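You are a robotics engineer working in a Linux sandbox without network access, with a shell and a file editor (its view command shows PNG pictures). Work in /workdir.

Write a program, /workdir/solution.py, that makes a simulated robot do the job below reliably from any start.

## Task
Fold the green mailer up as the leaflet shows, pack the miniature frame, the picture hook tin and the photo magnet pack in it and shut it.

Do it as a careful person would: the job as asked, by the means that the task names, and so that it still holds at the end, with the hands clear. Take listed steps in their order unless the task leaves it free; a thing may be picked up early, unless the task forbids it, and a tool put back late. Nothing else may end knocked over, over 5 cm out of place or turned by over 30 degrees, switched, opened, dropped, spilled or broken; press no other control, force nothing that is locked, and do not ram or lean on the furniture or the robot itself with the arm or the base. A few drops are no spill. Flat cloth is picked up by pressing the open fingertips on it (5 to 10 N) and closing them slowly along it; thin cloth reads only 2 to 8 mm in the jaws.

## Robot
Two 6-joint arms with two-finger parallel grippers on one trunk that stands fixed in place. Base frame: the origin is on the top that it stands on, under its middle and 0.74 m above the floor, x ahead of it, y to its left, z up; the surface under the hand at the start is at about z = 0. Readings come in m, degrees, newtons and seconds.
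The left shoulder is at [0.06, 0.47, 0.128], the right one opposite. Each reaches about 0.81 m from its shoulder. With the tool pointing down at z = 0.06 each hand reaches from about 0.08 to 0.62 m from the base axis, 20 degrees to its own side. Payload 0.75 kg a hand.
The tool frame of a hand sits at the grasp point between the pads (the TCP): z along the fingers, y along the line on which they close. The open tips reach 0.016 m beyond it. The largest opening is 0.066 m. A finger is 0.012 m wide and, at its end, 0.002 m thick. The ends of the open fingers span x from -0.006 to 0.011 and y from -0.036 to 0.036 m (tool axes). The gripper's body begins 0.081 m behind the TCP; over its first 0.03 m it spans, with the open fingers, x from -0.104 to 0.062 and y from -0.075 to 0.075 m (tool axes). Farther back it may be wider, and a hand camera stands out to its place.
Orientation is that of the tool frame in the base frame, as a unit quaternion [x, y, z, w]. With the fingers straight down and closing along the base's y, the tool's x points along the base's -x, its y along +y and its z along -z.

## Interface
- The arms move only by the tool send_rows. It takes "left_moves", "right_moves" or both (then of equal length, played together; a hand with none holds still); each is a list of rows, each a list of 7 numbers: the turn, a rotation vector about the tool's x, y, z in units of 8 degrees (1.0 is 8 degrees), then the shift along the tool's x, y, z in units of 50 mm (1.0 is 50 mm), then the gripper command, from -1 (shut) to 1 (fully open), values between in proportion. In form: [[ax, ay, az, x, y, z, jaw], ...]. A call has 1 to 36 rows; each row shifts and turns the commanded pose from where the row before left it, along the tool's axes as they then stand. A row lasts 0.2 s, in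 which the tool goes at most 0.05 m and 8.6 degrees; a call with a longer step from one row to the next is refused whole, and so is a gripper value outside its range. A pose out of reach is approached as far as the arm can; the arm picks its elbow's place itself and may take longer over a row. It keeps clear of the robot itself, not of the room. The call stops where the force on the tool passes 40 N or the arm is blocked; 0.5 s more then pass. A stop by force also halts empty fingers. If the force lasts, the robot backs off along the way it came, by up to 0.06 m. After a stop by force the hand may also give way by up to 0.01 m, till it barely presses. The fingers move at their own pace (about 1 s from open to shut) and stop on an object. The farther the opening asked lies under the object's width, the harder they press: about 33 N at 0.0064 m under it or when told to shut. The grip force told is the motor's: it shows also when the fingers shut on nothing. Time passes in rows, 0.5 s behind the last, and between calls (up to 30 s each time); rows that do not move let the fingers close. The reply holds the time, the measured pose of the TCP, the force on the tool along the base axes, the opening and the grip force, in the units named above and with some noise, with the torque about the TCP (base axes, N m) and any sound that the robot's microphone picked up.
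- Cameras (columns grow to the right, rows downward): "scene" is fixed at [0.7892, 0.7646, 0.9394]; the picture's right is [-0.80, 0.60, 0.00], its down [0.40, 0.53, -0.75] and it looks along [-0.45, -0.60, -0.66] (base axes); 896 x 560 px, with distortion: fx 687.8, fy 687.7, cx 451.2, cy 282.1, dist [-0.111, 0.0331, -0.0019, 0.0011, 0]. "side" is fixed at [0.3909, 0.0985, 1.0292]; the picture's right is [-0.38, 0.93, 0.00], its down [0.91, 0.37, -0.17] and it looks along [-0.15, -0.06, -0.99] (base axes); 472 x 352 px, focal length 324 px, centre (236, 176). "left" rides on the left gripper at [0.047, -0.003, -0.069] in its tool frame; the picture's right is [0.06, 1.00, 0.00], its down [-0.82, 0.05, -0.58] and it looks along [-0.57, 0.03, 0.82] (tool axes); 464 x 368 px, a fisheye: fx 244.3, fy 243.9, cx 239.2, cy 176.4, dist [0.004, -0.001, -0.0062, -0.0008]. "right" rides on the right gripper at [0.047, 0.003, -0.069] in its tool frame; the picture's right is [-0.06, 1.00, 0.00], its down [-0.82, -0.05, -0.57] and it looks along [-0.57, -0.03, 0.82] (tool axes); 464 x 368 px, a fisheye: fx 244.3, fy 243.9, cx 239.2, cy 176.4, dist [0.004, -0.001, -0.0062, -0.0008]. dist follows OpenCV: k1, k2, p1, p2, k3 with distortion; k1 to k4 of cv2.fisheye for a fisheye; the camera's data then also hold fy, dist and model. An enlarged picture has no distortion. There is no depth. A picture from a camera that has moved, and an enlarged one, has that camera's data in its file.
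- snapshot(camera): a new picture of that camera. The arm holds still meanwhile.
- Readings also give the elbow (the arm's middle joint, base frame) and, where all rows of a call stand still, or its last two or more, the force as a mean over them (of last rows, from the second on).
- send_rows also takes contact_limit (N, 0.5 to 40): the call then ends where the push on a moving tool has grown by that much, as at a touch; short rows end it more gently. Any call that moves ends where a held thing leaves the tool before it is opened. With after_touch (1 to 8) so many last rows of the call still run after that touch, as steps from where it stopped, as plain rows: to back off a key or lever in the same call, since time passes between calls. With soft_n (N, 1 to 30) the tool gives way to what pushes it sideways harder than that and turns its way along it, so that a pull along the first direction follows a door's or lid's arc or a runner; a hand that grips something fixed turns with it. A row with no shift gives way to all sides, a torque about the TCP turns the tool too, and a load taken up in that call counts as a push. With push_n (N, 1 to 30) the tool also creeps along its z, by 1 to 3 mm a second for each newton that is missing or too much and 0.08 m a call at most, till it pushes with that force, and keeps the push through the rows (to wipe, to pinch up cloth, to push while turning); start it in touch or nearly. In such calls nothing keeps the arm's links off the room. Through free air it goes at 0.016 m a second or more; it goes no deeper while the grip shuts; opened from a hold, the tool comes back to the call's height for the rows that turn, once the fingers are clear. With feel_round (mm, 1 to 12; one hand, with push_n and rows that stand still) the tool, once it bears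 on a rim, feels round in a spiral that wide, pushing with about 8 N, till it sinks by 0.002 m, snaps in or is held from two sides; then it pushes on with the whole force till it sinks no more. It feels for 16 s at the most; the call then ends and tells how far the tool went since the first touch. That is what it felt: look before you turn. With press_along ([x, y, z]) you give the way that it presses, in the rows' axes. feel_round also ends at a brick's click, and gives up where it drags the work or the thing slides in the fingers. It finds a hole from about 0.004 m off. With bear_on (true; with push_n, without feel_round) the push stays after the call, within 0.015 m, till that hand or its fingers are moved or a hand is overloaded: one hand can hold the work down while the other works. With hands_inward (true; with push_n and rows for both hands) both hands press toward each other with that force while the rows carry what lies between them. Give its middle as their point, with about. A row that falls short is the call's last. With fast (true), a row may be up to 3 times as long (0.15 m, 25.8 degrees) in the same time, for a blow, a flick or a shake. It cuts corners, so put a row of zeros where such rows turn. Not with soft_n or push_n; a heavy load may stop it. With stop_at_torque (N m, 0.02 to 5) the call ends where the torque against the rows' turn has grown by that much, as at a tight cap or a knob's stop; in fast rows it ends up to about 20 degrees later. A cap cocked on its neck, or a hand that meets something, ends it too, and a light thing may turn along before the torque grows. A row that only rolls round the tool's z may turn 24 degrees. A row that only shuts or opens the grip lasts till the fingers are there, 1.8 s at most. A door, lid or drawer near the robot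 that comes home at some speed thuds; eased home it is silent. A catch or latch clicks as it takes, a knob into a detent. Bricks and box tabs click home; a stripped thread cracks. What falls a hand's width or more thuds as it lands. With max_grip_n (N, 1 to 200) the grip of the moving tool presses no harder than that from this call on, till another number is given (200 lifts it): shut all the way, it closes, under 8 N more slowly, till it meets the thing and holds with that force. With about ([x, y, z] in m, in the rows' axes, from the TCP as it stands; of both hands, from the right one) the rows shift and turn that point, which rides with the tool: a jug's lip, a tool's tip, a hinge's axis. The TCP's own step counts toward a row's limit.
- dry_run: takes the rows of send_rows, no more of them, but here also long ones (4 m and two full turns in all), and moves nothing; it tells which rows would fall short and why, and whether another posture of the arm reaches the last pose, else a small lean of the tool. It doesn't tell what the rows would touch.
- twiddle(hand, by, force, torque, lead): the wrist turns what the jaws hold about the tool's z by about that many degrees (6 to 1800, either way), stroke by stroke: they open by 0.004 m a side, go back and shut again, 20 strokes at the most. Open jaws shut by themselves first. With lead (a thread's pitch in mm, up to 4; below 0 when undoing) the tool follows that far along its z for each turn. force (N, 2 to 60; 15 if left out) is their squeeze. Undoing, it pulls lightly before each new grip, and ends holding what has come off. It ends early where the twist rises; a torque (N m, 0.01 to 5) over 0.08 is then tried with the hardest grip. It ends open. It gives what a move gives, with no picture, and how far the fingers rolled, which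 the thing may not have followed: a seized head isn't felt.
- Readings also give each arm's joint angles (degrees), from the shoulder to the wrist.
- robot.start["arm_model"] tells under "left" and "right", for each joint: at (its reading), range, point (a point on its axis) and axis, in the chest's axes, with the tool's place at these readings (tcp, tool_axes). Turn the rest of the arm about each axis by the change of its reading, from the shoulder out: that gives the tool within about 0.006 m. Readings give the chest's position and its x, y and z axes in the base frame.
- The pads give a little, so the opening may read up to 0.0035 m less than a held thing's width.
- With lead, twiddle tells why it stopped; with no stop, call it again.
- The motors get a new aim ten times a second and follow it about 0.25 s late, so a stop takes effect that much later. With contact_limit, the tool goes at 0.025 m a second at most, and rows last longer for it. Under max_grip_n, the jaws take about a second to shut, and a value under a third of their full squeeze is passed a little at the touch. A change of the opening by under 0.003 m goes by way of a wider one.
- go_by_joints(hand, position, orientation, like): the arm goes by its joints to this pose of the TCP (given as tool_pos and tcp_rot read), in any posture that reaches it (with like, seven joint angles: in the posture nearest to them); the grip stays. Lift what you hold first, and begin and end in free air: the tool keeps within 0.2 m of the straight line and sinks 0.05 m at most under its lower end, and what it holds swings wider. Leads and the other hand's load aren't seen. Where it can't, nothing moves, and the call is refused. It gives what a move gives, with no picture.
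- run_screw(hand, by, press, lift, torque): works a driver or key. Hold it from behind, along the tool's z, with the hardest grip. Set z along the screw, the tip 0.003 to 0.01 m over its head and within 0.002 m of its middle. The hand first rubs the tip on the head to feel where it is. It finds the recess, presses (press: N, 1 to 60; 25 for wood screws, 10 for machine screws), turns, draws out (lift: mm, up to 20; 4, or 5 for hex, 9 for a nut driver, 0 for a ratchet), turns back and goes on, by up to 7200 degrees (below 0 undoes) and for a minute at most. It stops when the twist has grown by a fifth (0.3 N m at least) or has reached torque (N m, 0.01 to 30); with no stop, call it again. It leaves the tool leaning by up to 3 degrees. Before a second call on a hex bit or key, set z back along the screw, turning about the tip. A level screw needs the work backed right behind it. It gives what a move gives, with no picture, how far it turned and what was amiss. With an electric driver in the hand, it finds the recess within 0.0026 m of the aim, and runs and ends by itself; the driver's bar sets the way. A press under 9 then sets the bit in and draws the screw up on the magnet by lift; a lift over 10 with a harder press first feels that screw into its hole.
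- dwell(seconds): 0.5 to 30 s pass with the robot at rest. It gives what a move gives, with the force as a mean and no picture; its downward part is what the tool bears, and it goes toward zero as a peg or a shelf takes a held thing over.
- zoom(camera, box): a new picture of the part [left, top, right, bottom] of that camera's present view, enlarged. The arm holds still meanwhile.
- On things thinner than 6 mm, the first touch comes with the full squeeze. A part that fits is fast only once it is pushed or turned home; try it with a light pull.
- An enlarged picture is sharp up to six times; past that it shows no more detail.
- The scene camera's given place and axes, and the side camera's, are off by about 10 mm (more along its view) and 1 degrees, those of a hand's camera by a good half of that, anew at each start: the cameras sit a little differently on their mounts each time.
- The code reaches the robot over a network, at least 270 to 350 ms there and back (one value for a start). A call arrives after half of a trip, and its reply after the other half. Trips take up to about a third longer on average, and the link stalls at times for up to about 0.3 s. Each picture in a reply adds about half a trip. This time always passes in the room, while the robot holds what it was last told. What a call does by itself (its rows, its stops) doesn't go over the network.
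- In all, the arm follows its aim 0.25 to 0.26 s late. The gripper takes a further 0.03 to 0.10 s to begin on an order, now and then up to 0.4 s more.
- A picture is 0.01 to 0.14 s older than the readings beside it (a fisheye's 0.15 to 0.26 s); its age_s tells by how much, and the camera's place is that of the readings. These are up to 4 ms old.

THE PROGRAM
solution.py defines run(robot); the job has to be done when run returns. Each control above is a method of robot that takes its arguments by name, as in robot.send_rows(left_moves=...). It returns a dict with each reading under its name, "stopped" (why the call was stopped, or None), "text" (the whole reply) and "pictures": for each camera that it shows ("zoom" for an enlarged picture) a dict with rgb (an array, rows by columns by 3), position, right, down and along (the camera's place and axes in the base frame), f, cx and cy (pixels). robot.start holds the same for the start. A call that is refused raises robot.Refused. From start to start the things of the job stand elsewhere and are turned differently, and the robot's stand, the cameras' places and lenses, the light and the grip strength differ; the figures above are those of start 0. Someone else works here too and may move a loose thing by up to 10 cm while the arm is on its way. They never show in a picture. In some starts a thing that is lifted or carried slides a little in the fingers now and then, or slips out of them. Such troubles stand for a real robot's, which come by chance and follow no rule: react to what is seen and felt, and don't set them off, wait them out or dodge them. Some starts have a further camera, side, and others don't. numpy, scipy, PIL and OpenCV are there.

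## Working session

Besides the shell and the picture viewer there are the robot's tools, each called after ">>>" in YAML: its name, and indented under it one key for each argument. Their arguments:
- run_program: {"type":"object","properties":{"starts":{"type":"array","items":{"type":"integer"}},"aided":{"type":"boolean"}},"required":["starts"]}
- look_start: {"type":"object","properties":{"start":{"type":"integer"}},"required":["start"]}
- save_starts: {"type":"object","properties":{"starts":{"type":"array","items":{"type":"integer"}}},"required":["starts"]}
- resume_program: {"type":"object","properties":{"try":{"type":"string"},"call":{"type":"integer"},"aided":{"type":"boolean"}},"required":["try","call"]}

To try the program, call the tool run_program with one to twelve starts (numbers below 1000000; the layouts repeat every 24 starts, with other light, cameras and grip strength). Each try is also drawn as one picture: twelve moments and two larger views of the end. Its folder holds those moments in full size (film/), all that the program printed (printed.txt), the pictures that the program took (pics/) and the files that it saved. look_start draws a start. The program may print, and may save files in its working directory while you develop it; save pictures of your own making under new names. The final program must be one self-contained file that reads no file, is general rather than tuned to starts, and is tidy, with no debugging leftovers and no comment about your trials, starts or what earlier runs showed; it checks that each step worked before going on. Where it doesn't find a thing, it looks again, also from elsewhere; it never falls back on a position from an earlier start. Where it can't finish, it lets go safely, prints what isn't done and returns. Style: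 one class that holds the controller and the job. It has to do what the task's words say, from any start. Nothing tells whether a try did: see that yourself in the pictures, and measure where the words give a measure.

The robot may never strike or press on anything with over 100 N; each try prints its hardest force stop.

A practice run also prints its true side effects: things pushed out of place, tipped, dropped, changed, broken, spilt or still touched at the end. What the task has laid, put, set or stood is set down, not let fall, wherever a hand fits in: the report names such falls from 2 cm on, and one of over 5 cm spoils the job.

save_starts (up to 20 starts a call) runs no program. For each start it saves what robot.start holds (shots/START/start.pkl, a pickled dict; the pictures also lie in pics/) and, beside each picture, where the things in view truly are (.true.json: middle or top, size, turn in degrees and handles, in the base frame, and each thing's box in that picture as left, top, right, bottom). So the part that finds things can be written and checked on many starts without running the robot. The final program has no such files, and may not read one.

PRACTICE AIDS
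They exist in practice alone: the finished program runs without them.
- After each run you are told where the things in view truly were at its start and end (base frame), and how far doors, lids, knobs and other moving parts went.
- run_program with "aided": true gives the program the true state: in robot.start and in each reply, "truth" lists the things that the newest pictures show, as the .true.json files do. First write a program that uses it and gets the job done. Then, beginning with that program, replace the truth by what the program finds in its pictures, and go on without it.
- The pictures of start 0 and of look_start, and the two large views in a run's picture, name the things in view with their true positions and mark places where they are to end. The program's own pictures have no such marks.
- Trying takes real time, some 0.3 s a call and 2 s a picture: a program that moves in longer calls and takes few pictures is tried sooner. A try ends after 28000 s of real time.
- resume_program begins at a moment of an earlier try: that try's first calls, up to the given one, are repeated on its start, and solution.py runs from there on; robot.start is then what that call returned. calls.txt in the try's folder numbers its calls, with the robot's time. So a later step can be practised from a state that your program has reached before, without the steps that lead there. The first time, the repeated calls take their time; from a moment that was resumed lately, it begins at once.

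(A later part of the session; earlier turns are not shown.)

```bash
cd /workdir && cat dev/src/d_job.py
```

```text
    # Getting to know the scene

    def survey(self):
        """Find the blank, calibrate arms and cameras on it, and measure where the table ends."""
        self.park(*HANDS)
        whole = self.view_of('scene', self.call('snapshot', camera='scene')['pictures']['scene'])
        self.state[:3] = 230, 0, 0
        self.state[:3] = self.search(whole, self.state, 240, np.arange(-180, 180, 5))
        middle = self.to_base((-70, 0, 0))
        views = []
        state = self.add_view(views, self.state, self.scene_view(middle, 400))
        for hand in HANDS:
            side = SIDE[hand]
            for x, y, z, tilt, toward, roll in TOUR:
                tip = np.array([x, side * y + state[1] / 2 + 10 + 35 * side, z])
                self.go({hand: Pose(tip, tool(tilt, side * toward, roll if side > 0 else 180 - roll), OPEN)})
                self.call('dwell', seconds=0.5)
                state = self.add_view(views, state, self.hand_view(hand))
                self.state = state[:STATE_SIZE].copy()
                self.anchor(hand)
            self.rise(hand, 170)
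            self.park(hand)
        state = self.add_view(views, state, self.scene_view(middle, 400))
        names = [view['name'] for view in views]
        if names.count('scene') < 2 or min(map(names.count, HANDS)) < 6:
            raise RuntimeError('the blank was not seen well enough')
        self.state = self.calibrate(views, state, 0, (4, 2, 2)).state[:STATE_SIZE]
        self.table_edge = self.find_table_edge(views)
        for hand in HANDS:
            self.anchor(hand)

    def slide(self, goal, spots=None, height=120):
        """Slide the mailer to an x, y and yaw under two fingertips."""
        self.look()
        yaw = self.state[2]
        spots = spots or {'left': ((10, 82), tool(20, 95 - yaw)), 'right': ((0, -110), tool(10, -95 - yaw, 180))}

        def above(z):
            return {hand: self.pose((*spot, z), axes) for hand, (spot, axes) in spots.items()}

        self.go(above(height))
        self.look()
        self.fly(above(16))
        self.land(above(6), 6)
        for attempt in range(6):
            self.look()
            box = self.state[:3].copy()
            if (abs(goal - box) < [8, 8, 3.5]).all():
                break
            stages = np.linspace(box, box + (goal - box) * [1.05, 1.05, 1.25], int(abs(goal - box)[2] / 10) + 2)
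            paths = {}
            for hand in spots:
                tips = [self.to_base(self.to_mailer(self.goal[hand].tip), stage) for stage in stages]
                paths[hand] = [Pose(end, self.goal[hand].axes, 0, 1.2 * unit(end - start) - 7 * UP)
                               for start, end in zip(tips, tips[1:])]
            self.move(paths, speed=90)
            self.state[:3] = goal
        self.fly({hand: [Pose(self.here(hand).tip + z * UP, self.goal[hand].axes) for z in (4, 30, height)]
                  for hand in spots})
        self.look()
        if (abs(goal - self.state[:3]) > [20, 20, 8]).any():
            raise RuntimeError('the mailer did not slide into place')

    # Lifting flat flaps

    def lift_flap(self, hand, creases, hinge, azimuth, edge, overhang=False):
        """Get the outer fingertip of the open hand under a flap and lift it. Returns the table's height as felt.

        `edge(slope, less)` gives the distance from the hinge and the height of a point short of the flap's end.
        Where the flap lies flat on the table, a first push and lift leaves its edge a little raised, and a second,
        more slanted push goes under it.
        """
        outward, width = rz(azimuth)[:, 0], edge(0, 0)[0]
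        press, table = 0, 0 if overhang else 2

        def at(x, z, tilt, push=0, press=0):
            return self.pose([*hinge, 0] + x * outward + z * UP, tool(tilt, azimuth), OPEN, 1,
                             -push * outward - press * UP)

        def fingertip():
            here = self.here(hand)
            point = self.to_mailer(here.tip + here.axes[:, 1] * OPEN / 2) - [*hinge, 0]
            return point @ outward, point[2]

        def push_in(tilt, push):
            nonlocal press, table
            self.move({hand: [at(width + 5, 18, tilt), at(width + 4, 10, tilt)]})
            self.land({hand: at(width + 4, table - 1, tilt)}, 3)
            start, table = fingertip()
            self.move({hand: [at(x, table, tilt, force, press) for x, force in
                              ((start, 0), (width, 2), (width, push), (width, push))]}, speed=20, steady=True)
            end, height = fingertip()
            if height > table + 1.6:
                press += 3
            elif end > width + 3 and start - end < 3:
                press -= 3
                self.move({hand: [at(width, table, tilt, push, press)] * 2}, steady=True)

        def guesses(*slopes):
            shares = (1,) if len(creases) == 1 else (0.5, 0.25, 0.25)
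            return {crease: [share * slope for slope in slopes] for crease, share in zip(creases, shares)}

        self.fly({hand: [at(width + 12, 110, 10), at(width + 12, 45, 10)]})
        for attempt in range(6):
            self.look(guesses(0, 12, 25) if attempt else None)
            slope = max(0, sum(map(self.angle, creases)))
            x, z = edge(slope, 0)
            low, depth = max(z - 12, -10 if overhang else table + 2), 0
            if z - low > 3:
                depth = 1 + 0.35 * (z - low)
                self.move({hand: [at(x + 12, z + 20, 22), at(x + 11, low, 22)]})
                self.move({hand: [at(x - depth + 1, low, 22, 2), at(x - depth, low, 22, 3)]}, speed=40, hold=1)
            else:
                push_in(8, 5)
                self.move({hand: at(width, table + 16, 8)}, speed=100, steady=True)
                push_in(20, 4.5)
            self.move({hand: [at(*edge(angle, max(less, depth)) + [0, table], tilt, push) for angle, less, tilt, push in
                              ((13, 0, 20, 4), (28, 1, 23, 3), (44, 5, 26, 2.5), (62, 13, 27, 2))
                              if angle > min(slope, 50)]}, speed=80)
            self.look(guesses(62, 45, 20, 0))
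            if sum(map(self.angle, creases)) > 35:
                return table
            self.fly({hand: [self.shifted(hand, 25 * outward), at(width + 12, 45, 10)]})
        raise RuntimeError(f'the {creases[0]} flap did not come up')

    @staticmethod
    def plain_edge(width):
        return lambda slope, less: (width - less) * np.array([cos(slope), sin(slope)])

    def behind_flap(self, hinge, azimuth, length, table=0):
        """Poses of the outer fingertip behind a lifted flap; `firm` allows for the spring of its crease."""
        outward = rz(azimuth)[:, 0]

        def at(angle, radius, tilt, jaw, firm=0):
            point = [*hinge, 1.5 + table] + arc(outward, radius, angle) + arc(outward, -2, angle + 90)
            force = arc(outward, firm * (0.42 * angle + 7) * length * 0.0135 / radius, angle + 90)
            return self.pose(point, tool(tilt, azimuth), jaw, 1, force)
        return at

    def crease_front(self):
        """Bend the front wall up once while the blank is flat, so that a finger can get behind it later."""
        overhang = self.table_edge < 405
        self.slide(np.array([305 if overhang else min(295, self.table_edge - 155), -135, 4]))
        if self.angle('front') < 30:
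            holding = tool(35, 82)
            self.go({'left': self.pose((-15, 20, 110), holding), 'right': self.pose((135, -45, 110), tool(10, 0), OPEN)})
            self.press_down('left', (-15, 15), holding, over=30)
            table = self.lift_flap('right', ['front'], (56.5, -45), 0, self.plain_edge(71), overhang)
            at = self.behind_flap((56.5, -45), 0, 183, table)
            self.move({'right': sweep(at, [(70, 56, 25, 60, 1), (98, 56, 25, 50, 1), (40, 56, 25, 50, 0)], 15)
                       + [at(40, 85, 20, 50)]}, speed=120)
            self.expect({'front': 50})
            self.rise('right', 110)
            self.rise('left', 110)
            self.look({'front': (50, 35)})

    def crease_back_ear(self):
        """Bend one ear of the back wall half way up, as a handle for that wall."""
        if abs(self.state[0] - 305) > 22:
            self.slide(np.array([305, -135, 4]))
        holding = tool(24, -20, -90)
        self.go({'left': self.pose((-60, 160, 130), tool(15, 90), OPEN), 'right': self.pose((-85, -20, 130), holding)})
        self.press_down('right', (-95, -20), holding)
        table = self.lift_flap('left', ['back ear+'], (-97, 90), 90, self.plain_edge(53.8))
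        at = self.behind_flap((-97, 90), 90, 66, table)
        self.move({'left': sweep(at, [(60, 40, 27, 66, 1), (88, 40, 25, 60, 1), (35, 40, 25, 60, 0)], 15)
                   + [at(35, 70, 25, 60)]})
        self.expect({'back ear+': 46})
        self.rise('left', 110)
        self.rise('right', 110)
        self.look({'back ear+': (46, 30)})

    # The front and back walls

    @staticmethod
    def wall_force(angle, radius, way):
        """The force that bends a wall this far; past 130 degrees its ears bear on the card and have to give."""
        torque = 2.5 * (0.42 * angle + 7) + np.interp(angle, [130, 140, 150, 165], [0, 250, 750, 1100])
        return arc((way, 0, 0), torque / radius, 90 + min(angle + 22, 180))

    def creep(self, hand, at, angle, height):
        """Lean on an overfolded wall till the fingertip has sunk to a height; only so will it stay upright."""
        for _ in range(10):
            force = self.call('dwell', seconds=2)[hand + '_force'][2]
            if self.low_fingertip(hand) <= height:
                break
            if force < 24:
                angle += min(4, (27 - force) / 2.5)
                self.move({hand: at(angle)}, speed=40)

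    def low_fingertip(self, hand):
        here = self.here(hand)
        return here.tip[2] - abs(here.axes[2, 1]) * here.jaw / 2

    def raise_back(self):
        """Turn the back wall up by its ear, and press it well past upright with the other hand."""
        holding = tool(12, -90, -90)
        self.go({'left': self.pose((-60, 300, 220), tool(25, 65), 30), 'right': self.pose((10, -200, 110), holding)})
        self.swing_wrist('left', self.pose((-60, 280, 200), tool(30, 60, 180), 30), True)
        self.press_down('right', (10 if self.table_edge > 350 else -5, -190), holding, 6)
        self.look()
        box = None

        def on_ear(wall, ear, twist=0, press=0, lead=0, jaw=0, back_off=0):
            axes, origin = folded({'back': wall, 'back ear+': ear})['back ear+']
            grip = ry(lead) @ axes @ rz(twist) @ tool(90, 90, 180)
            point = axes @ [-56.5 - np.interp(wall, [45, 128], [48, 43]), 106, 1.5] + origin
            return self.pose(point - back_off * grip[:, 2], grip, jaw, 0, -press * UP, box)

        ear = self.angle('back ear+')
        self.fly({'left': [on_ear(0, ear + 2, -12, jaw=36, back_off=gap) for gap in (100, 50)]})
        self.look()
        self.move({'left': [on_ear(0, 48, -12, jaw=30, back_off=25), on_ear(0, 52, -12, jaw=16)]}, speed=80)
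        self.move({'left': on_ear(0, 52, -12)}, hold=3)
        box = self.state[:3].copy()
        turn = [(0, 52, -12, 0, 0), (45, 35, 8, 1.5, 14), (88, 5, 22, 2, 10), (128, -20, 22, 4, 5), (150, -38, 17, 3, 0)]
        self.move({'left': sweep(on_ear, turn[:4])}, speed=70)
        self.look({'back': (122, 110, 0), 'lid': (0, 12), 'back ear+': (-15, 40)})
        if self.angle('back') < 95:
            raise RuntimeError('the back wall did not come up')
        roll = self.state[2] - 152

        def on_wall(angle, firm=1, gap=3):
            point = [-56.5, 10, 1.5] + arc((-1, 0, 0), 62, angle) + arc((-1, 0, 0), -gap, angle + 90)
            return self.pose(point, tool(25, -132, roll), force=firm * self.wall_force(angle, 62, -1))

        self.fly({'right': [self.shifted('right', 30 * UP), self.pose((-10, -230, 70), holding),
                            self.pose((-70, -200, 80), tool(15, -132, roll)),
                            self.pose((-55, 10, 80), tool(25, -132, roll)), on_wall(128, 0, 15)]})
        further = sweep(on_ear, turn[3:], 5)
        self.move({'left': further, 'right': [on_wall(a) for a in np.linspace(128, 152, len(further))]}, speed=40)
        self.move({'left': on_ear(158, -45, 17, jaw=18)._replace(axes=further[-1].axes), 'right': on_wall(153)},
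                  speed=40, hold=2)
        self.creep('right', on_wall, 153, 26)
        self.move({'left': [on_ear(150, -38, 17, jaw=18)] + [on_ear(150, -38, 17)] * 4, 'right': on_wall(152, 0.5)},
                  speed=50)
        self.move({'left': [on_ear(140, -34, 18, 2)] + [on_ear(128, -28, 22, 3)] * 3,
                   'right': [on_wall(143, 0.2), on_wall(128, 0, 15), self.pose((-60, -60, 90), tool(25, -132, roll)),
                             self.pose((-60, -220, 110), tool(10, -120, -120))]}, speed=120)
        self.move({'left': sweep(on_ear, [(128, -28, 22, 3), (95, -25, 22, 0)], 15)}, speed=100)
        self.move({'left': [on_ear(95, -25, 22, jaw=30)] * 4 + [on_ear(95, -25, 22, jaw=30, back_off=70)]}, speed=100)
        self.expect({'back': 90, 'back ear+': -25, 'back ear-': -30})
        self.move({'left': self.pose((-60, 290, 190), tool(40, 70, 180)),
                   'right': self.pose((60, -200, 130), tool(10, -45, -45))})
        self.swing_wrist('left', self.pose((-20, 280, 200), tool(25, 90)), False)
        self.look({'back': (90, 80, 100), 'lid': (0, 10, -10), 'back ear+': (-25,), 'back ear-': (-30,)})
        self.expect({'wing+': 0.1, 'wing-': 0.1})

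    def raise_front(self):
        """Push the front wall over from behind, well past upright."""
        holding = tool(35, 82)
        self.slide(np.array([277, -118, 0]), {'left': ((-20, 122), holding), 'right': ((-20, -122), tool(35, -82, 180))})
        self.go({'right': self.pose((130, -60, 120), tool(10, 0), 60)})
        self.fly({'right': self.pose((130, 20, 100), tool(10, 0), 60)})
        self.press_down('left', (-28, 120), holding, over=40)
        self.look()
        behind = self.behind_flap((56.5, 30), 0, 183)

        def at(angle, radius=60, tilt=24, jaw=34, firm=1):
            force = rz(self.state[2]) @ self.wall_force(angle, radius, 1)
            return behind(angle, radius, tilt, jaw)._replace(force=firm * force)

        turn = [(30, 58, 15, 60, 0), (60, 56, 20, 60, 1), (90, 56, 24, 50, 1), (120, 58, 24, 40, 1),
                (135, 58, 24, 36, 1), (147, 60, 24, 34, 1)]
        self.move({'right': [at(30, 90, 12, 60, 0)] + sweep(at, turn[:4])}, speed=100)
        self.move({'right': sweep(at, turn[3:])}, speed=50)
        self.creep('right', at, 147, 28)
        self.move({'right': sweep(at, [(152, 60, 24, 34, 0.5), (140, 56, 24, 36, 0.2), (85, 55, 24, 50, 0),
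                                       (70, 55, 24, 50, 0), (70, 90, 12, 50, 0)], 15)})
        self.expect({'front': 88, 'front ear+': -30, 'front ear-': -30})
        self.rise('right', 120)
        self.rise('left', 130)
        self.look({'front': (88, 76, 100, 50), 'front ear+': (-30,), 'front ear-': (-30,)})
< truncated lines 274-360 >
..., 30)]})
            holder = other, held = self.holder
            tipping, pivot = rotation(10 * side * rz(self.state[2])[:, 0]), self.to_base((0, -95 * side, 0))
            tipped = Pose(pivot + tipping @ (held.tip - pivot), tipping @ held.axes, 0, -2 * UP)
            self.move({other: tipped}, spin=12, steady=True)
            self.move({hand: at(232, 9, 30)}, speed=60)
            self.move({hand: [at(*self.side_point(angle, 64), 30) for angle in (14, 26)], other: [tipped, held]},
                      speed=80, spin=12, steady=True)
            self.holder = holder
            self.move({hand: [at(*self.side_point(45, 60), 27), at(*self.side_point(70, 56), 27)]}, speed=100)
        self.move({hand: [at(*self.side_point(angle, 50), 27) for angle in range(85, 135, 15)]}, speed=100)
        self.fly({hand: [at(*self.side_point(100, 50), 27), at(*self.side_point(70, 50), 27), at(200, 130, 27),
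                         at(225, 140, 27, finger=-1)]})
        self.look({'outer' + sign: (35, 20, 0), 'top' + sign: (12,), 'inner' + sign: (12,)})
        self.move({hand: [at(220, 80, 30, finger=-1)] + [over(angle, 56, 30) for angle in range(45, 140, 15)]}, speed=100)
        self.move({hand: [over(150, 56, 28), over(165, 55, 25), over(180, 54, 22)]}, speed=50)
        self.move({hand: [over(195, 54, 19), over(210, 54, 16)]}, speed=40)
        self.insist(hand, [at(97, z, tilt, jaw, press=2) for z, tilt, jaw in
                           ((28, 12, 52), (20, 10, 44), (17, 8, 36), (17, 6, 30))], speed=30)
        self.move({hand: at(97, 17, 4, 26, press=1)})
        heard = self.insist(hand, [at(90, 17, 2, 0)], hold=6)
        for jaw, z, press in ((7, 11, 10), (8, 8, 10), (9, 5, 10), (10, 5, 12)):
            if 'click' in heard:
                break
            heard = self.move({hand: at(90, z, 2, jaw, 0, press)}, hold=5)[1]
        if 'click' not in heard:
            raise RuntimeError('the tabs of a side did not click home')
        z = self.here(hand).tip[2]
        self.move({hand: at(90, z, -3, 9, 0, 3)}, steady=True)
        self.insist(hand, [at(90, z, -3, 0, 0, 3)], hold=2, steady=True)
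        self.expect({'outer' + sign: 90, 'top' + sign: 81, 'inner' + sign: 99, 'front ear' + sign: 90,
                     'back ear' + sign: 90})
        self.let_go()
        self.hold_on(hand, 3)

    def let_go(self):
        """Take the holding hand off the mailer, to its own side."""
        if self.holder:
            hand = self.holder[0]
            point = self.to_mailer(self.goal[hand].tip)
            jaw = 26 if point[2] > 20 or abs(point[1]) > 70 else 0
            axes = rz(-self.state[2]) @ self.goal[hand].axes
            self.move({hand: self.shifted(hand, 0 * UP, jaw)}, hold=2, steady=True)
            self.fly({hand: [self.shifted(hand, (110 - point[2]) * UP),
                             self.pose((max(30, point[0] + 20), 220 * SIDE[hand], 150), axes, jaw)]})

    def carry(self):
        """Draw the box by its finished side to where the right arm has room for the other side."""
        self.hold_for(-1)
        self.look()
        box, here = self.state[:3].copy(), self.here('left')
        goal = np.array([min(280, self.table_edge - 65), 5, 0])
        self.move({'left': [Pose(self.to_base(self.to_mailer(here.tip), stage), rz(stage[2] - box[2]) @ here.axes, 0,
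                                 -3 * UP) for stage in np.linspace(box, goal, 4)[1:]]}, speed=100)
        self.state[:3] = goal
        self.hold_on('left', 7)

    # Packing

    def grasp_axes(self, name, place):
        """The fingers straddle a thing's width, with the wrist leaning away from the shoulder."""
        away = bearing(place[:2] - [60, 470])
        length, width, _ = THINGS[name]
        return tool(12, away + (wrap(place[2] - away, 180) if length > width else 0), -90)

    def locate(self, name):
        """Bring the left hand over a thing and return its place, looking from elsewhere if it isn't seen."""
        middle = np.array([190., 340, 0])
        place = self.find_thing(self.scene_view(middle, 330), name, middle, 270, 2)
        for lookout in (*LOOKOUTS, None):
            for _ in range(3):
                if place is None:
                    break
                self.go({'left': Pose(np.r_[place[:2], 110], self.grasp_axes(name, place), OPEN)})
                over, place = place, self.find_thing(self.hand_view('left'), name, place, 110, 1)
                if place is not None and np.linalg.norm((place - over)[:2]) < 15:
                    return place
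            if lookout:
                self.go({'left': Pose(np.array(lookout[:3]), tool(10, lookout[3], -90), OPEN)})
                place = self.find_thing(self.hand_view('left'), name, middle, 270, 2)
        raise RuntimeError(f'the {name} was not found')

    def pack(self, name):
        """Set a thing down in the middle of the box, on those that are already there."""
        self.let_go()
        self.park('right')
        place = self.locate(name)
        axes, upright = self.grasp_axes(name, place), tool(12, 0, -90)

        def at(x, y, z, jaw=0):
            return self.pose((x, y, z), upright, jaw)

        def check_hold():
            if self.opening('left') < THINGS[name][1] - 8:
                raise RuntimeError(f'the {name} is not in the fingers')

        self.fly({'left': Pose(np.r_[place[:2], 40], axes, OPEN)})
        self.move({'left': Pose(np.r_[place[:2], 10], axes, OPEN)}, speed=80)
        self.move({'left': Pose(np.r_[place[:2], 10], axes, 0)}, hold=2)
        self.fly({'left': Pose(np.r_[place[:2], 105], axes, 0)})
        check_hold()
        self.go({'left': at(20, 140, 105)})
        self.look()
        check_hold()
        self.fly({'left': [at(15, 0, 100), at(-6, 0, 85)]})
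        height = 7 + THING_HEIGHT * list(THINGS).index(name)
        self.move({'left': at(-7, 0, height + 9)}, speed=120)
        self.move({'left': at(-7, 0, height)}, speed=40, hold=1)
        self.move({'left': at(-7, 0, height, OPEN)}, hold=1)
        self.fly({'left': [at(-5, 0, 90, OPEN), at(15, 0, 125, OPEN)]})
        self.find_thing(self.hand_view('left'), name, self.to_base((0, 0, 0)), 70, 1, height + 12)
        self.fly({'left': at(30, 150, 130, OPEN)})

    # The lid

    def clamp_front(self, hand):
        if not self.holder or self.holder[0] != hand:
            self.let_go()
            self.clamp(hand, (56.5, 57 * SIDE[hand]), tool(0, 0, 90 - 90 * SIDE[hand]), 24, 38)

    def crease_tuck(self):
        """Pinch the flap at the lid's end and turn it over."""
        self.fly({'left': self.pose((30, 230, 170), tool(10, 90), 40)})
        self.clamp_front('right')
        self.look({'lid': (0, 10)})
        lid = self.angle('back') + self.angle('lid') - 90

        def at(angle, lead=0, jaw=0, y=58):
            axes, origin = folded({'back': 90, 'lid': lid, 'tuck': angle})['tuck']
            return self.pose(axes @ [-256, y, 1.5] + origin, ry(lead) @ axes @ tool(90, 90, 180), jaw)

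        self.go({'left': self.pose((0, 200, 200), tool(30, 90), 40)})
        self.swing_wrist('left', at(0, 0, 40, 130), True)
        self.fly({'left': at(0, 0, 40, 100)})
        self.move({'left': at(0, 0, 40)}, speed=100)
        self.insist('left', [at(0)], hold=3)
        self.move({'left': sweep(at, [(0, 0), (60, 8), (114, 22)])})
        self.move({'left': sweep(at, [(114, 22), (60, 0)])})
        self.move({'left': at(60, 0, 40)}, hold=1)
        self.fly({'left': at(60, 0, 40, 170)})
        self.look({'tuck': (55, 40, 70, 0), 'lid': (self.angle('lid'),)})

    def fold_wing(self, side):
        """Fold in a wing of the lid, as the ears were."""
        hand, wing = HAND_AT[side], 'wing' + SUFFIX[side]
        self.clamp_front(HAND_AT[-side])
        self.look()
        lean = np.tan(np.radians(self.angle('back') + self.angle('lid') - 90))

        def at(inward, outward, jaw=OPEN, leaning=1):
            point = (inward - 56.5 + 58 * leaning * lean, side * (82 + outward), 130)
            return self.pose(point, tool(73, 90 * side, 90), jaw, side)

        if self.aimed[hand][4] > 0:
            self.go({hand: self.pose((0, 200 * side, 170), tool(30, 90 * side, 90 - 90 * side), OPEN)})
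            self.swing_wrist(hand, at(30, 130), True)
        else:
            self.go({hand: at(30, 130)})
        self.fly({hand: at(30, 85)})
        if self.angle(wing) < 15:
            self.move({hand: [at(30, 60), at(30, 35), at(60, 40), at(72, 42, 52), at(76, 42, 44)]}, speed=80)
            self.fly({hand: [at(60, 55), at(50, 74)]})
        self.fly({hand: at(-16, 72)})
        self.move({hand: [at(*spot) for spot in ((-18, 42), (5, 42), (22, 38), (36, 28), (43, 13), (44, -3), (39, -18),
                                                 (32, -30))]}, speed=80)
        self.move({hand: [at(20, -30, 40, 0.6), at(8, -30, 16, 0.3), at(4, -30, 4, 0)]}, speed=40, hold=2)
        self.move({hand: [at(23, -30, 24, 0), at(45, -30, 50, 0), *(at(45, y, 54, 0) for y in (-30, -3, 55)),
                          at(45, 110, OPEN, 0)]}, speed=100)
        self.swing_wrist(hand, self.pose((30, 230 * side, 170), tool(10, 90 * side, 90 - 90 * side), OPEN), False)
        self.look({wing: (90, 70, 45, 10), 'lid': (self.angle('lid'),)})

    def astride(self, lid, tuck):
        """The open hand across the ridge of lid and flap: one fingertip behind the lid, one before the flap."""
        def way(angle):
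            return np.array([sin(angle), 0, cos(angle)])

        ridge = [-56.5, -15, 72.3] + 108.7 * way(lid)
        front = ridge + 48 * way(lid + tuck) - 1.5 * way(lid + tuck + 90)
        down_lid = min(45, np.sqrt((48 * cos(tuck)) ** 2 + 63 ** 2 - 48 ** 2) - 48 * cos(tuck))
        span = front - (ridge - down_lid * way(lid) - 1.5 * way(lid + 90))
        across, width = way(max(80, bearing(span[::-2]))), np.linalg.norm(span)
        fingers = rotation(20 * across) @ np.cross([0, 1, 0], across)
        return self.pose(front - width / 2 * across, np.c_[np.cross(fingers, across), -across, fingers], min(OPEN, width))

    def shut(self):
        """Bring the lid down with its flap bent in, so that it goes inside the front wall, and press it home."""
        self.let_go()
        backing = tool(55, 135)
        self.go({'left': self.pose((-100, 150, 110), backing)})
        self.look()
        self.fly({'left': [self.pose((-90, 10, 62), backing), self.pose((-72, -5, 58), backing)]})
        self.move({'left': self.pose((-58, -10, 58), backing)}, speed=40)
        self.look({'lid': (self.angle('lid'),), 'tuck': (self.angle('tuck'),)})
        start = (self.angle('back') + self.angle('lid') - 90, self.angle('tuck'))
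        first = self.astride(*start)
        self.go({'right': Pose(first.tip - 60 * first.axes[:, 2], first.axes, OPEN)})
        self.fly({'right': Pose(first.tip - 20 * first.axes[:, 2], first.axes, OPEN)})
        self.move({'right': sweep(self.astride, [start, (25, 70), (40, 82), (46, 95), (48, 108), (50, 116)], 3)[1:]},
                  speed=50, spin=20)
        trail = np.clip(self.goal['right'].tip - self.here('right').tip, -8, 8) * 0.7
        self.move({'right': [pose._replace(tip=pose.tip + trail) for pose in
                             sweep(self.astride, [(50, 116), (57, 116), (62, 112)], 3)]}, speed=50, spin=20)

        def on_lid(lid, tilt, press=0):
            return self.pose([-56.5, -15, 72.3] + ry(lid) @ [-1.5, 0, 64], ry(tilt) @ rx(20) @ tool(0, 0, 180), OPEN, 1,
                             -press * UP)

        self.move({'right': [on_lid(64, 15), on_lid(70, 5), on_lid(78, 0), on_lid(86, 0), on_lid(92, 0, 3)]},
                  speed=50, spin=20, hold=2)
        self.expect({'lid': 90, 'tuck': 90})
        self.fly({'right': [self.shifted('right', 60 * UP), self.shifted('right', (0, -150, 90))],
                  'left': [self.shifted('left', (-20, 20, 10)), self.shifted('left', (-30, 150, 70))]})
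        self.park(*HANDS)
        self.look({'lid': (90, 70, 50), 'tuck': (90, 60)})
        if self.angle('lid') < 82:
            raise RuntimeError('the lid did not stay shut')

    # The whole job

    def fold_in(self, crease, action, angle=70):
        """Work on a crease till it is seen to stay at an angle or more, three times at most."""
        for _ in range(3):
            if self.angle(crease) < angle:
                action()
        if self.angle(crease) < angle:
            raise RuntimeError(f'the {crease} crease did not stay folded')

    def clear_hands(self):
        """Let go, draw each hand back along its fingers, and take it away to its own side."""
        self.holder = None
        for hand in HANDS:
            self.anchor(hand)
            here = self.goal[hand]._replace(jaw=min(OPEN, self.opening(hand) + 14))
            self.move({hand: here}, hold=2, steady=True)
            self.goal[hand] = here
        for hand in HANDS:
            here, side = self.goal[hand], SIDE[hand]
            x, y, z = self.to_mailer(here.tip - 80 * here.axes[:, 2] * (here.tip[2] < 160))
            spots = (x, y, z), (max(x, 20), side * max(side * y, 190), max(z, 150))
            self.fly({hand: [here._replace(tip=self.to_base(spot)) for spot in spots]}, speed=120)
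            if self.aimed[hand][4] < 0:
                self.swing_wrist(hand, self.pose((30, 230 * side, 180), tool(10, 90)), False)
            self.park(hand)

    def attempt(self, name, step, tries=2):
        """Do a step; when it goes wrong, clear the hands, see how things stand, and begin it again."""
        for number in range(tries):
            try:
                if number and self.table_edge:
                    self.look()
                return step()
            except RuntimeError as trouble:
                self.trouble = trouble  #DEV
                self.clear_hands()
                if number == tries - 1:
                    raise RuntimeError(f'{name}: {trouble}') from trouble

    def steps(self):
        return [('finding the mailer', self.survey),
                ('creasing the front wall', self.crease_front),
                ('creasing an ear', self.crease_back_ear),
                ('the back wall', self.raise_back),
                ('the front wall', self.raise_front),
                ('the left ears', lambda: self.fold_ears(1)),
                ('the left side', lambda: self.roll_side(1)),
                ('moving the box', self.carry),
                ('the right ears', lambda: self.fold_ears(-1)),
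                ('the right side', lambda: self.roll_side(-1)),
                *((f'packing the {name}', lambda name=name: self.pack(name)) for name in THINGS),
                ('the flap of the lid', lambda: self.fold_in('tuck', self.crease_tuck, 40)),
                ('the left wing', lambda: self.fold_in('wing+', lambda: self.fold_wing(1))),
                ('the right wing', lambda: self.fold_in('wing-', lambda: self.fold_wing(-1))),
                ('shutting the lid', self.shut)]
```

```bash
cd /workdir && sed -n 270,365p dev/src/d_job.py
```

```text
        self.expect({'front': 88, 'front ear+': -30, 'front ear-': -30})
        self.rise('right', 120)
        self.rise('left', 130)
        self.look({'front': (88, 76, 100, 50), 'front ear+': (-30,), 'front ear-': (-30,)})

    # The sides

    def fold_ear(self, side, way):
        """Fold in an ear of the front (way 1) or back (way -1) wall: sweep it round, then squeeze it to the wall."""
        hand, wall = HAND_AT[side], 'front' if way > 0 else 'back'
        ear = f'{wall} ear{SUFFIX[side]}'
        lean = np.tan(np.radians(90 - self.angle(wall)))

        def at(inward, outward, z, jaw=OPEN, firm=0, leaning=1):
            axes = tool(55 if way > 0 else np.interp(z, [30, 44], [66, 73]), 90 * side, 90)
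            point = (way * (56.5 - inward + leaning * lean * z), side * (90 + outward), z)
            return self.pose(point, axes, jaw, -way * side, firm * unit([-way * outward, -side * inward, 0]))

        self.fly({hand: [at(30, 130, 100), at(12, 90, 40)]})
        if self.angle(ear) < 15:
            self.fly({hand: at(12, 60, 32)})
            self.move({hand: [at(12, 18, 30), at(36, 25, 30), at(50, 33, 30, 52), at(58, 35, 30, 40)]}, speed=80)
            self.fly({hand: [at(45, 45, 30), at(40, 68, 34)]})
        self.fly({hand: at(-24, 67, 34)})
        self.move({hand: [at(-25, 35, 30), at(-5, 35, 30), at(10, 32, 30, firm=0.3), at(24, 24, 30, firm=0.6),
                          at(33, 12, 32, firm=0.8), at(37, -2, 36, firm=1), at(36, -16, 41, firm=1),
                          at(32, -27, 44, firm=1)]}, speed=80)
        self.move({hand: [at(20, -27, 44, 40, 0, 0.6), at(8, -27, 44, 16, 0, 0.3), at(5, -27, 44, 4, 0, 0)]},
                  speed=40, hold=2)
        self.fly({hand: [at(23, -27, 44, 20, 0, 0), *(at(43, y, 44, 40, 0, 0) for y in (-27, -27, -3, 45)),
                         at(43, 90, 60, OPEN, 0, 0)]}, speed=100)
        self.look({ear: (90, 70, 45, 10, -30), wall: (90,)})

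    def hold_for(self, side):
        """Have the other hand hold the box: the right one on its base, or the left one by the finished side."""
        if self.holder:
            return
        if side > 0:
            holding = tool(15, -60, 180)
            self.go({'right': self.pose((15, -60, 140), holding)})
            self.press_down('right', (6, -46), holding, over=60)
        else:
            self.clamp('left', (14, 90), tool(0, 90), 30, 22)

    def clamp(self, hand, spot, axes, jaw, height):
        """Hold the box by a wall."""
        def at(z, jaw):
            return self.pose((*spot, z), axes, jaw)

        self.go({hand: at(125, jaw)})
        self.look()
        self.fly({hand: at(90, jaw)})
        self.move({hand: at(height, jaw)}, speed=100)
        self.insist(hand, [at(height, 0)], hold=3, steady=True)
        self.move({hand: at(height, 0)._replace(force=-6 * UP)}, steady=True)
        self.hold_on(hand, 6)

    def fold_ears(self, side):
        hand = HAND_AT[side]
        self.hold_for(side)
        self.swing_wrist(hand, self.pose((70, 200 * side, 150), tool(55, 90 * side, 90), OPEN), True)
        self.look()
        for way, wall in ((1, 'front'), (-1, 'back')):
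            self.fold_in(f'{wall} ear{SUFFIX[side]}', lambda: self.fold_ear(side, way))
        self.move({hand: self.pose((0, 230 * side, 170), tool(40, 90 * side, 90), OPEN)})
        self.swing_wrist(hand, self.pose((0, 230 * side, 150), tool(10, 90 * side, 90 - 90 * side), OPEN), False)

    @staticmethod
    def side_point(angle, along, share=0.51, most=90):
        """Y and Z of a point along a side's inner wall when that points an angle above the outward level."""
        outer = min(most, share * angle)
        parts = ((71.1, outer), (6.9, (outer + angle) / 2), (along, angle))
        return [93.2, 1.5] + sum(length * np.array([cos(slope), sin(slope)]) for length, slope in parts)

    def roll_side(self, side):
        """Raise a side, roll its inner wall down over the ears, and press its tabs into the slots."""
        hand, sign = HAND_AT[side], SUFFIX[side]
        self.hold_for(side)

        def at(y, z, tilt, jaw=OPEN, finger=1, press=0):
            return self.pose((14, side * y, z), tool(tilt, 90 * side, 90 - 90 * side), jaw, finger * side, -press * UP)

        def over(angle, along, tilt):
            return at(*self.side_point(angle, along, 0.7, 84) + [3 * sin(angle), -3 * cos(angle)], tilt, finger=-1)

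        if side > 0:
            self.lift_flap(hand, ['outer+', 'top+', 'inner+'], (8, 93.2), 90,
                           lambda slope, less: self.side_point(slope, 71.3 - less) - [93.2, 0])
        else:
            self.look()
            self.fly({hand: [at(252, 110, 20), at(252, 30, 30), at(252, 9, 30)]})
            holder = other, held = self.holder
            tipping, pivot = rotation(10 * side * rz(self.state[2])[:, 0]), self.to_base((0, -95 * side, 0))
            tipped = Pose(pivot + tipping @ (held.tip - pivot), tipping @ held.axes, 0, -2 * UP)
            self.move({other: tipped}, spin=12, steady=True)
            self.move({hand: at(232, 9, 30)}, speed=60)
```

```bash
cd /workdir && cat dev/devrun.py && cat dev/mk2.py && cat dev/ed.py && cat dev/mock2.py
```

```text
import pickle,time,traceback,inspect,base64
LOG=open('log.txt','w')
def log(*a): print(*a,file=LOG,flush=True)
def ri(v): return str(np.round(v).astype(int).tolist()).replace(' ','')
def short(n):
    w=n.split()[2:]; g={'right':'+','left':'-'}.get(w[0],''); w=' '.join(w[1:] if g else w)
    return {'front wall':'front','back wall':'back','front ear':'front ear','back ear':'back ear','lid wing':'wing','outer wall':'outer','wall top':'top','inner wall':'inner','lid':'lid','tuck flap':'tuck'}.get(w,w.split()[-1])+g
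AB=lambda n:n.replace('front ear','fe').replace('back ear','be').replace('front','F').replace('back','B').replace('outer','o').replace('inner','i').replace('top','t').replace('wing','w')
def where():
    f=[x for x in inspect.stack(0)[1:] if x.lineno<NSRC and x.function not in('move','fly','go','insist','play','call','<lambda>','land','look')]
    return ' '.join(f'{x.function}:{x.lineno}' for x in f[:1])
class DevPacker(MailerPacker):
    def __init__(s,robot):
        s.fresh=set(); s.lastpic=-9; s.n=0; s.tr={}; s.ta={}; s.last={}
        if STATE:
            s.robot=robot; s.reading=robot.start; d=pickle.loads(STATE); s.__dict__.update(d)
            s.goal={h:Pose(*g) for h,g in s.goal.items()}; s.holder=s.holder and (s.holder[0],Pose(*s.holder[1]))
        else: super().__init__(robot)
        s.marks={}; s.pics=[]; s.looks=[]; s.take(robot.start)
    def mark(s,name):
        d={k:v for k,v in s.__dict__.items() if k not in('robot','reading','marks','pics','looks','views')}; d['goal']={h:tuple(g) for h,g in s.goal.items()}; d['holder']=s.holder and (s.holder[0],tuple(s.holder[1]))
        d['scene']={k:v for k,v in s.scene.items() if k!='rgb'}|{'rgb':np.zeros(s.scene['rgb'].shape[:2]+(0,))}
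        s.marks[name]=(s.n,pickle.dumps(d)); pickle.dump(s.marks,open('marks.pkl','wb')); log('MARK',name,s.n,'t',round(s.reading['time']),'cpu',round(time.process_time()),'real',time.strftime('%H:%M'))
    def take(s,r):
        if 'truth' in r: s.fresh=(s.fresh if 'pictures' in r and r['pictures'] and s.n-s.lastpic==1 else set())|{short(t['name']) for t in r['truth'] if 'now' in t and t['name'].startswith('green mailer ')}
        if r.get('pictures'): s.lastpic=s.n
        for t in r.get('truth',[]):
            s.tr[t['name']]=t
            if 'now' in t and t['name'].startswith('green mailer '): s.ta[short(t['name'])]=t['now']
    def call(s,control,**k):
        try: r=super().call(control,**k)
        except RuntimeError as e: s.n+=REFUSED_COUNTS; log('  REFUSED',where(),str(e)[:200]); raise
        s.n+=1; s.take(r)
        if r.get('stopped'): log('  STOP',where(),r['stopped'][:110])
        for l in r['text'].split('\n'):
            if 'heard' in l or 'short' in l: log('  TEXT',l[:140])
        return r
    def truebox(s):
        m=s.tr.get('green mailer'); return np.array([m['centre'][0]*1000,m['centre'][1]*1000,wrap(m['yaw']-90)]) if m else s.state[:3].copy()
    def changes(s):
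        now=dict(s.ta); m=s.tr.get('green mailer'); o=[f'{AB(k)}={v:.0f}' for k,v in now.items() if abs(v-s.last.get(k,0))>=1.5 and s.last.update({k:v}) is None]
        if m:
            b=ri(s.truebox())+(f" tilt{m['tilt']}" if m['tilt'] else '')
            if b!=s.last.get('box'): o.append('box'+b); s.last['box']=b
        return ' '.join(o)
    def move(s,paths,**k):
        r=super().move(paths,**k); T=rz(-s.state[2])
        log(f' m{s.n} {where()}',' | '.join(f"{h[0].upper()}{ri(s.to_mailer(s.here(h).tip))} e{ri(T@(s.here(h).tip-s.goal[h].tip))} F{ri(T@s.reading[h+'_force'])} w{s.opening(h):.0f}" for h in paths),s.changes())
        return r
    def track(s,views,guesses):
        x0=s.state.copy(); b=super().track(views,guesses); x=b.state; s.views=(views,x); d=x[:3]-s.truebox()
        log(f'L{s.n} {where()}',''.join(v['name'][0] for v in views),f"{b.hits}/{b.misses}/{b.stray}",'err',d.round(1),'sd',b.spread[:2].max().round(1),'slack',[round(float(np.linalg.norm(x[49+6*i:52+6*i])),1) for i,v in enumerate(views) if v['name']!='scene'],
            ' '.join(f"{AB(n)}:{x[i]:.0f}({s.ta.get(n,0):.0f}{'' if n in s.fresh else '?'})" for n,i in CREASE.items() if n in guesses or (n in s.fresh and abs(x[i]-s.ta[n])>5)),s.changes())
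        s.save(views,dict(x0=x0,guesses=guesses,x=x)); return b
    def save(s,views,d):
        if SAVE: pickle.dump(d|dict(ta=dict(s.ta),box=s.truebox(),tr={n:s.tr.get(n) for n in THINGS},mounts=s.mounts,scene={k:v for k,v in s.scene.items() if k!='rgb'},where=where(),
            views=[{k:v[k] for k in('name','focal','centre','size','joints','reading') if k in v}|{'jpg':cv2.imencode('.jpg',v['rgb'][...,::-1],[cv2.IMWRITE_JPEG_QUALITY,93,cv2.IMWRITE_JPEG_SAMPLING_FACTOR,cv2.IMWRITE_JPEG_SAMPLING_FACTOR_444])[1]} for v in views]),open(f'look{s.n:04d}.pkl','wb'))
    def view_of(s,name,picture):
        v=super().view_of(name,picture); v['reading']={k:x for k,x in s.reading.items() if k.startswith(HANDS)}; return v
    def add_view(s,views,state,view):
        n=len(views); x=super().add_view(views,state,view); m=view.get('match'); log(f' cal{s.n}',view['name'],m and (int(m['hits']),int(m['misses'])),'' if len(views)>n else 'REJECTED'); s.save([view],dict(x0=state,x=x,cal=1)); return x
    def survey(s):
        super().survey(); log('CAL err',(s.state[:3]-s.truebox()).round(1),'edge',s.table_edge,'L',s.state[19:31].round(1),'R',s.state[31:43].round(1))
    def find_thing(s,view,name,*a):
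        p=super().find_thing(view,name,*a); t=s.tr.get(name)
        log(f'T{s.n}',view['name'],name,p,t and p is not None and ('err',(p[:2]-np.array(t['centre'][:2])*1000).round(1),wrap(p[2]-t['yaw'],180))); s.save([view],dict(x0=s.state.copy(),x=s.state.copy(),thing=(name,a))); return p
    def clear_hands(s):
        e=s.__dict__.pop('trouble',None); log('TROUBLE',repr(e)[:200],e and [f'{f.name}:{f.lineno}' for f in traceback.extract_tb(e.__traceback__)[1:] if f.lineno<NSRC]); s.shot(); super().clear_hands()
    def shot(s):
        v=s.scene_view(s.to_base((0,0,50)),260); cv2.imwrite(f'shot{s.n:04d}.jpg',v['rgb'][...,::-1])
REFUSED_COUNTS=0
def run(robot):
    s=DevPacker(robot); steps=s.steps()
    try:
        for i in range(FIRST,min(LAST+1,len(steps))):
            log('==',i,steps[i][0]); s.attempt(*steps[i]) if hasattr(s,'attempt') else steps[i][1](); s.mark(i+1)
        log('DONE',{AB(k):round(v) for k,v in s.ta.items()},[(ri(s.to_mailer(np.array(s.tr[n]['centre'])*1000))) for n in THINGS if n in s.tr])
    except Exception as e:
        log('FAILED',repr(e)[:200],[f'{f.name}:{f.lineno}' for f in traceback.extract_tb(e.__traceback__)[1:] if f.lineno<NSRC]); s.shot()
"mk2.py first last [runprefix]: dev build;  mk2.py final"
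import sys,pickle,glob,base64
src=''.join(open(f).read() for f in sorted(glob.glob('/workdir/dev/src/*.py')))
if sys.argv[1]=='final':
    open('/workdir/solution.py','w').write(''.join(l for l in src.splitlines(True) if '#DEV' not in l)); sys.exit()
first,last=int(sys.argv[1]),int(sys.argv[2]); st='STATES={}\n'
if first:
    S={}
    for d in sum((glob.glob(f'/workdir/runs/{p}*') for p in sys.argv[3:]),[]):
        n,b=pickle.load(open(d+'/marks.pkl','rb'))[first]; print(d.split('/')[-1],'call',n); st=f'STATE_={base64.b64encode(b)!r}\n'
dev=open('/workdir/dev/devrun.py').read()
open('/workdir/solution.py','w').write(src+f'NSRC={src.count(chr(10))}; FIRST={first}; LAST={last}; SAVE=1\n'+dev+st+('STATE=base64.b64decode(STATE_)\n' if first else 'STATE=None\n'))
A,B,C,D,E=[f'/workdir/dev/src/{x}.py' for x in('a_head','b_see','c_move','d_job','e_run')]
def sub(f,a,b,n=1):
    s=open(f).read(); assert s.count(a)==n,(f,a,s.count(a)); open(f,'w').write(s.replace(a,b))
def between(f,a,b,new):
    s=open(f).read(); assert s.count(a)==1,(a,s.count(a)); i=s.index(a); j=s.index(b,i+1) if b else len(s); open(f,'w').write(s[:i]+new+s[j:])
"offline run on ideal arms over layouts: reach, limits, collisions"
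import os,sys,pickle,json,glob,traceback; os.chdir('/tmp')
exec(compile(''.join(open(f).read() for f in sorted(glob.glob('/workdir/dev/src/*.py'))),'sol','exec'))
from scipy.spatial import cKDTree
_c=open('/workdir/dev/chk.py').read(); _n={'np':np}; exec(_c[_c.index('def grid'):_c.index('def pdist')],_n)
_h=_n['hand'](0); _r=np.random.RandomState(0); C0=np.vstack(list(_h.values())); _k=_r.rand(len(C0))<0.15; FG=(np.sign(C0[:,1])*(np.arange(len(C0))<len(_h['fing'])))[_k]; C0=C0[_k]
def ri(v): return str(np.round(v).astype(int).tolist()).replace(' ','')
def segd(P,a,b): u=np.clip((P-a)@(b-a)/((b-a)@(b-a)),0,1); return np.linalg.norm(P-a-u[:,None]*(b-a),axis=1).min()
SEEN={}
class Mock:
    Refused=KeyError
    def cloud(m,h): p,R=m.P[h]; return (C0+np.outer(FG,[0,m.jaw[h]/2,0])+[0,0,15])@R.T+p
    def __init__(m,st):
        m.st=st; m.jaw={'left':66,'right':66}; m.start=pickle.load(open(f'/workdir/shots/{st}/start.pkl','rb')); m.T={t['name']:t for f in glob.glob(f'/workdir/shots/{st}/pics/*.true.json') for t in json.load(open(f))['things']}
        m.q={h:np.delete(m.start[h+'_joint angles'],2) for h in HANDS}; m.P={h:(np.array(m.start[h+'_tool_pos'])*1000,Rotation.from_quat(m.start[h+'_tcp_rot']).as_matrix()) for h in HANDS}; m.n=0; m.t=0
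    def reply(m):
        r={'time':m.t,'stopped':None,'text':'click','pictures':{'scene':0}}; m.n+=1; m.t+=1
        for h in HANDS: r.update({h+'_tool_pos':m.P[h][0]/1000,h+'_tcp_rot':Rotation.from_matrix(m.P[h][1]).as_quat(),h+'_joint angles':np.insert(m.q[h],2,0),h+'_force':np.zeros(3),h+'_gripper_width':0.055})
        return r
    def send_rows(m,left_moves=None,right_moves=None):
        Ws={h:{} for h in HANDS}
        for i in range(len(left_moves or right_moves)):
            m.t+=.2
            for h,rows in(('left',left_moves),('right',right_moves)):
                if not rows: continue
                r=rows[i]; W=Ws[h]; m.jaw[h]=(r[6]+1)*33
                p,R=m.P[h]; p=p+R@np.array(r[3:6])*50; R=R@rotation(np.array(r[:3])*8); m.P[h]=(p,R); q=inverse(h,p+TIP*R[:,2],R,m.q[h])
                low=lambda k,v,lim: W.__setitem__(k,min(W.get(k,999),round(v))) if v<lim else 0
                rr=np.hypot(*(p-200*R[:,2]-[60,470*SIDE[h],0])[:2])
                low('rmin',rr,175); low('rmax-',-rr,-565); low('q5',abs(q[4]),14)
                low(f'limit{np.argmin(np.minimum(q-JOINT_LOW,JOINT_HIGH-q))+1}',min((q-JOINT_LOW).min(),(JOINT_HIGH-q).min()),5); m.q[h]=q
                C=m.cloud(h); J=forward(h,q)[2]; low('self',segd(C[C0[:,0]<-60],J[2],J[3]),65)
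                low('mast',(np.hypot(C[:,0],C[:,1])-np.where(C[:,2]<80,45,22)).min(),20); low('table',C[C0[:,2]<-70,2].min()+max(0,-(p+R[:,2]*TIP)[2]),8)
                o=HANDS[h=='left']
                if np.linalg.norm(p-m.P[o][0])<330: low('hands',cKDTree(C).query(m.cloud(o))[0].min(),12)
        if os.environ.get("Q"): print(m.n,{h[0]:ri(m.q[h]) for h in HANDS})
        for h,W in Ws.items():
            for k,v in W.items(): SEEN.setdefault((' '.join(f'{f.name}:{f.lineno}' for f in traceback.extract_stack() if f.filename=='sol' and f.name not in('move','fly','go','play','call','insist','<lambda>')),h[0],k),[]).append(f'{m.st}:{v}')
        return m.reply()
    def go_by_joints(m,hand,position,orientation,like):
        R=Rotation.from_quat(orientation).as_matrix(); m.P[hand]=(np.array(position)*1000,R); m.q[hand]=inverse(hand,m.P[hand][0]+TIP*R[:,2],R,np.delete(like,2)); return m.reply()
    def dwell(m,seconds): return m.reply()
    def snapshot(m,camera): return m.reply()
class P(MailerPacker):
    nl=0
    def look(s,g=None,cameras=None): s.nl+=1; s.expect({k:v[0] for k,v in (g or {}).items()})
    def view_of(s,n,p): return {'name':n}
    def hand_view(s,h): return {'name':h}
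    def scene_view(s,*a): return {'name':'scene'}
    def search(s,*a): t=s.robot.T['green mailer']; return np.array([t['centre'][0]*1000,t['centre'][1]*1000,wrap(t['yaw']-90)])
    def add_view(s,V,x,v): V.append(v); return x.copy()
    def calibrate(s,V,x,*a): return Fit(x,x,0,0,0)
    def find_table_edge(s,V): return [340,420,460][s.robot.st%3]
    def find_thing(s,v,n,*a):
        t=s.robot.T.get(n) or s.robot.T['picture hook tin']; return np.array([t['centre'][0]*1000,t['centre'][1]*1000,t['yaw']])
for st in [int(a) for a in sys.argv[1:]] or [i for i in range(24) if i!=21]:
    M=Mock(st); s=P(M)
    try:
        for n,f in s.steps(): f()
        s.clear_hands()
        if len(sys.argv)>1: print(st,'ok',M.n,'calls',s.nl,'looks',round(M.t),'s')
    except Exception as e: print(st,'FAIL',repr(e)[:150],[f'{f.name}:{f.lineno}' for f in traceback.extract_tb(e.__traceback__)[1:]])
for k,v in SEEN.items(): print(*k,len(v),' '.join(sorted(v,key=lambda x:int(x.split(':')[1]))[:5]))
```

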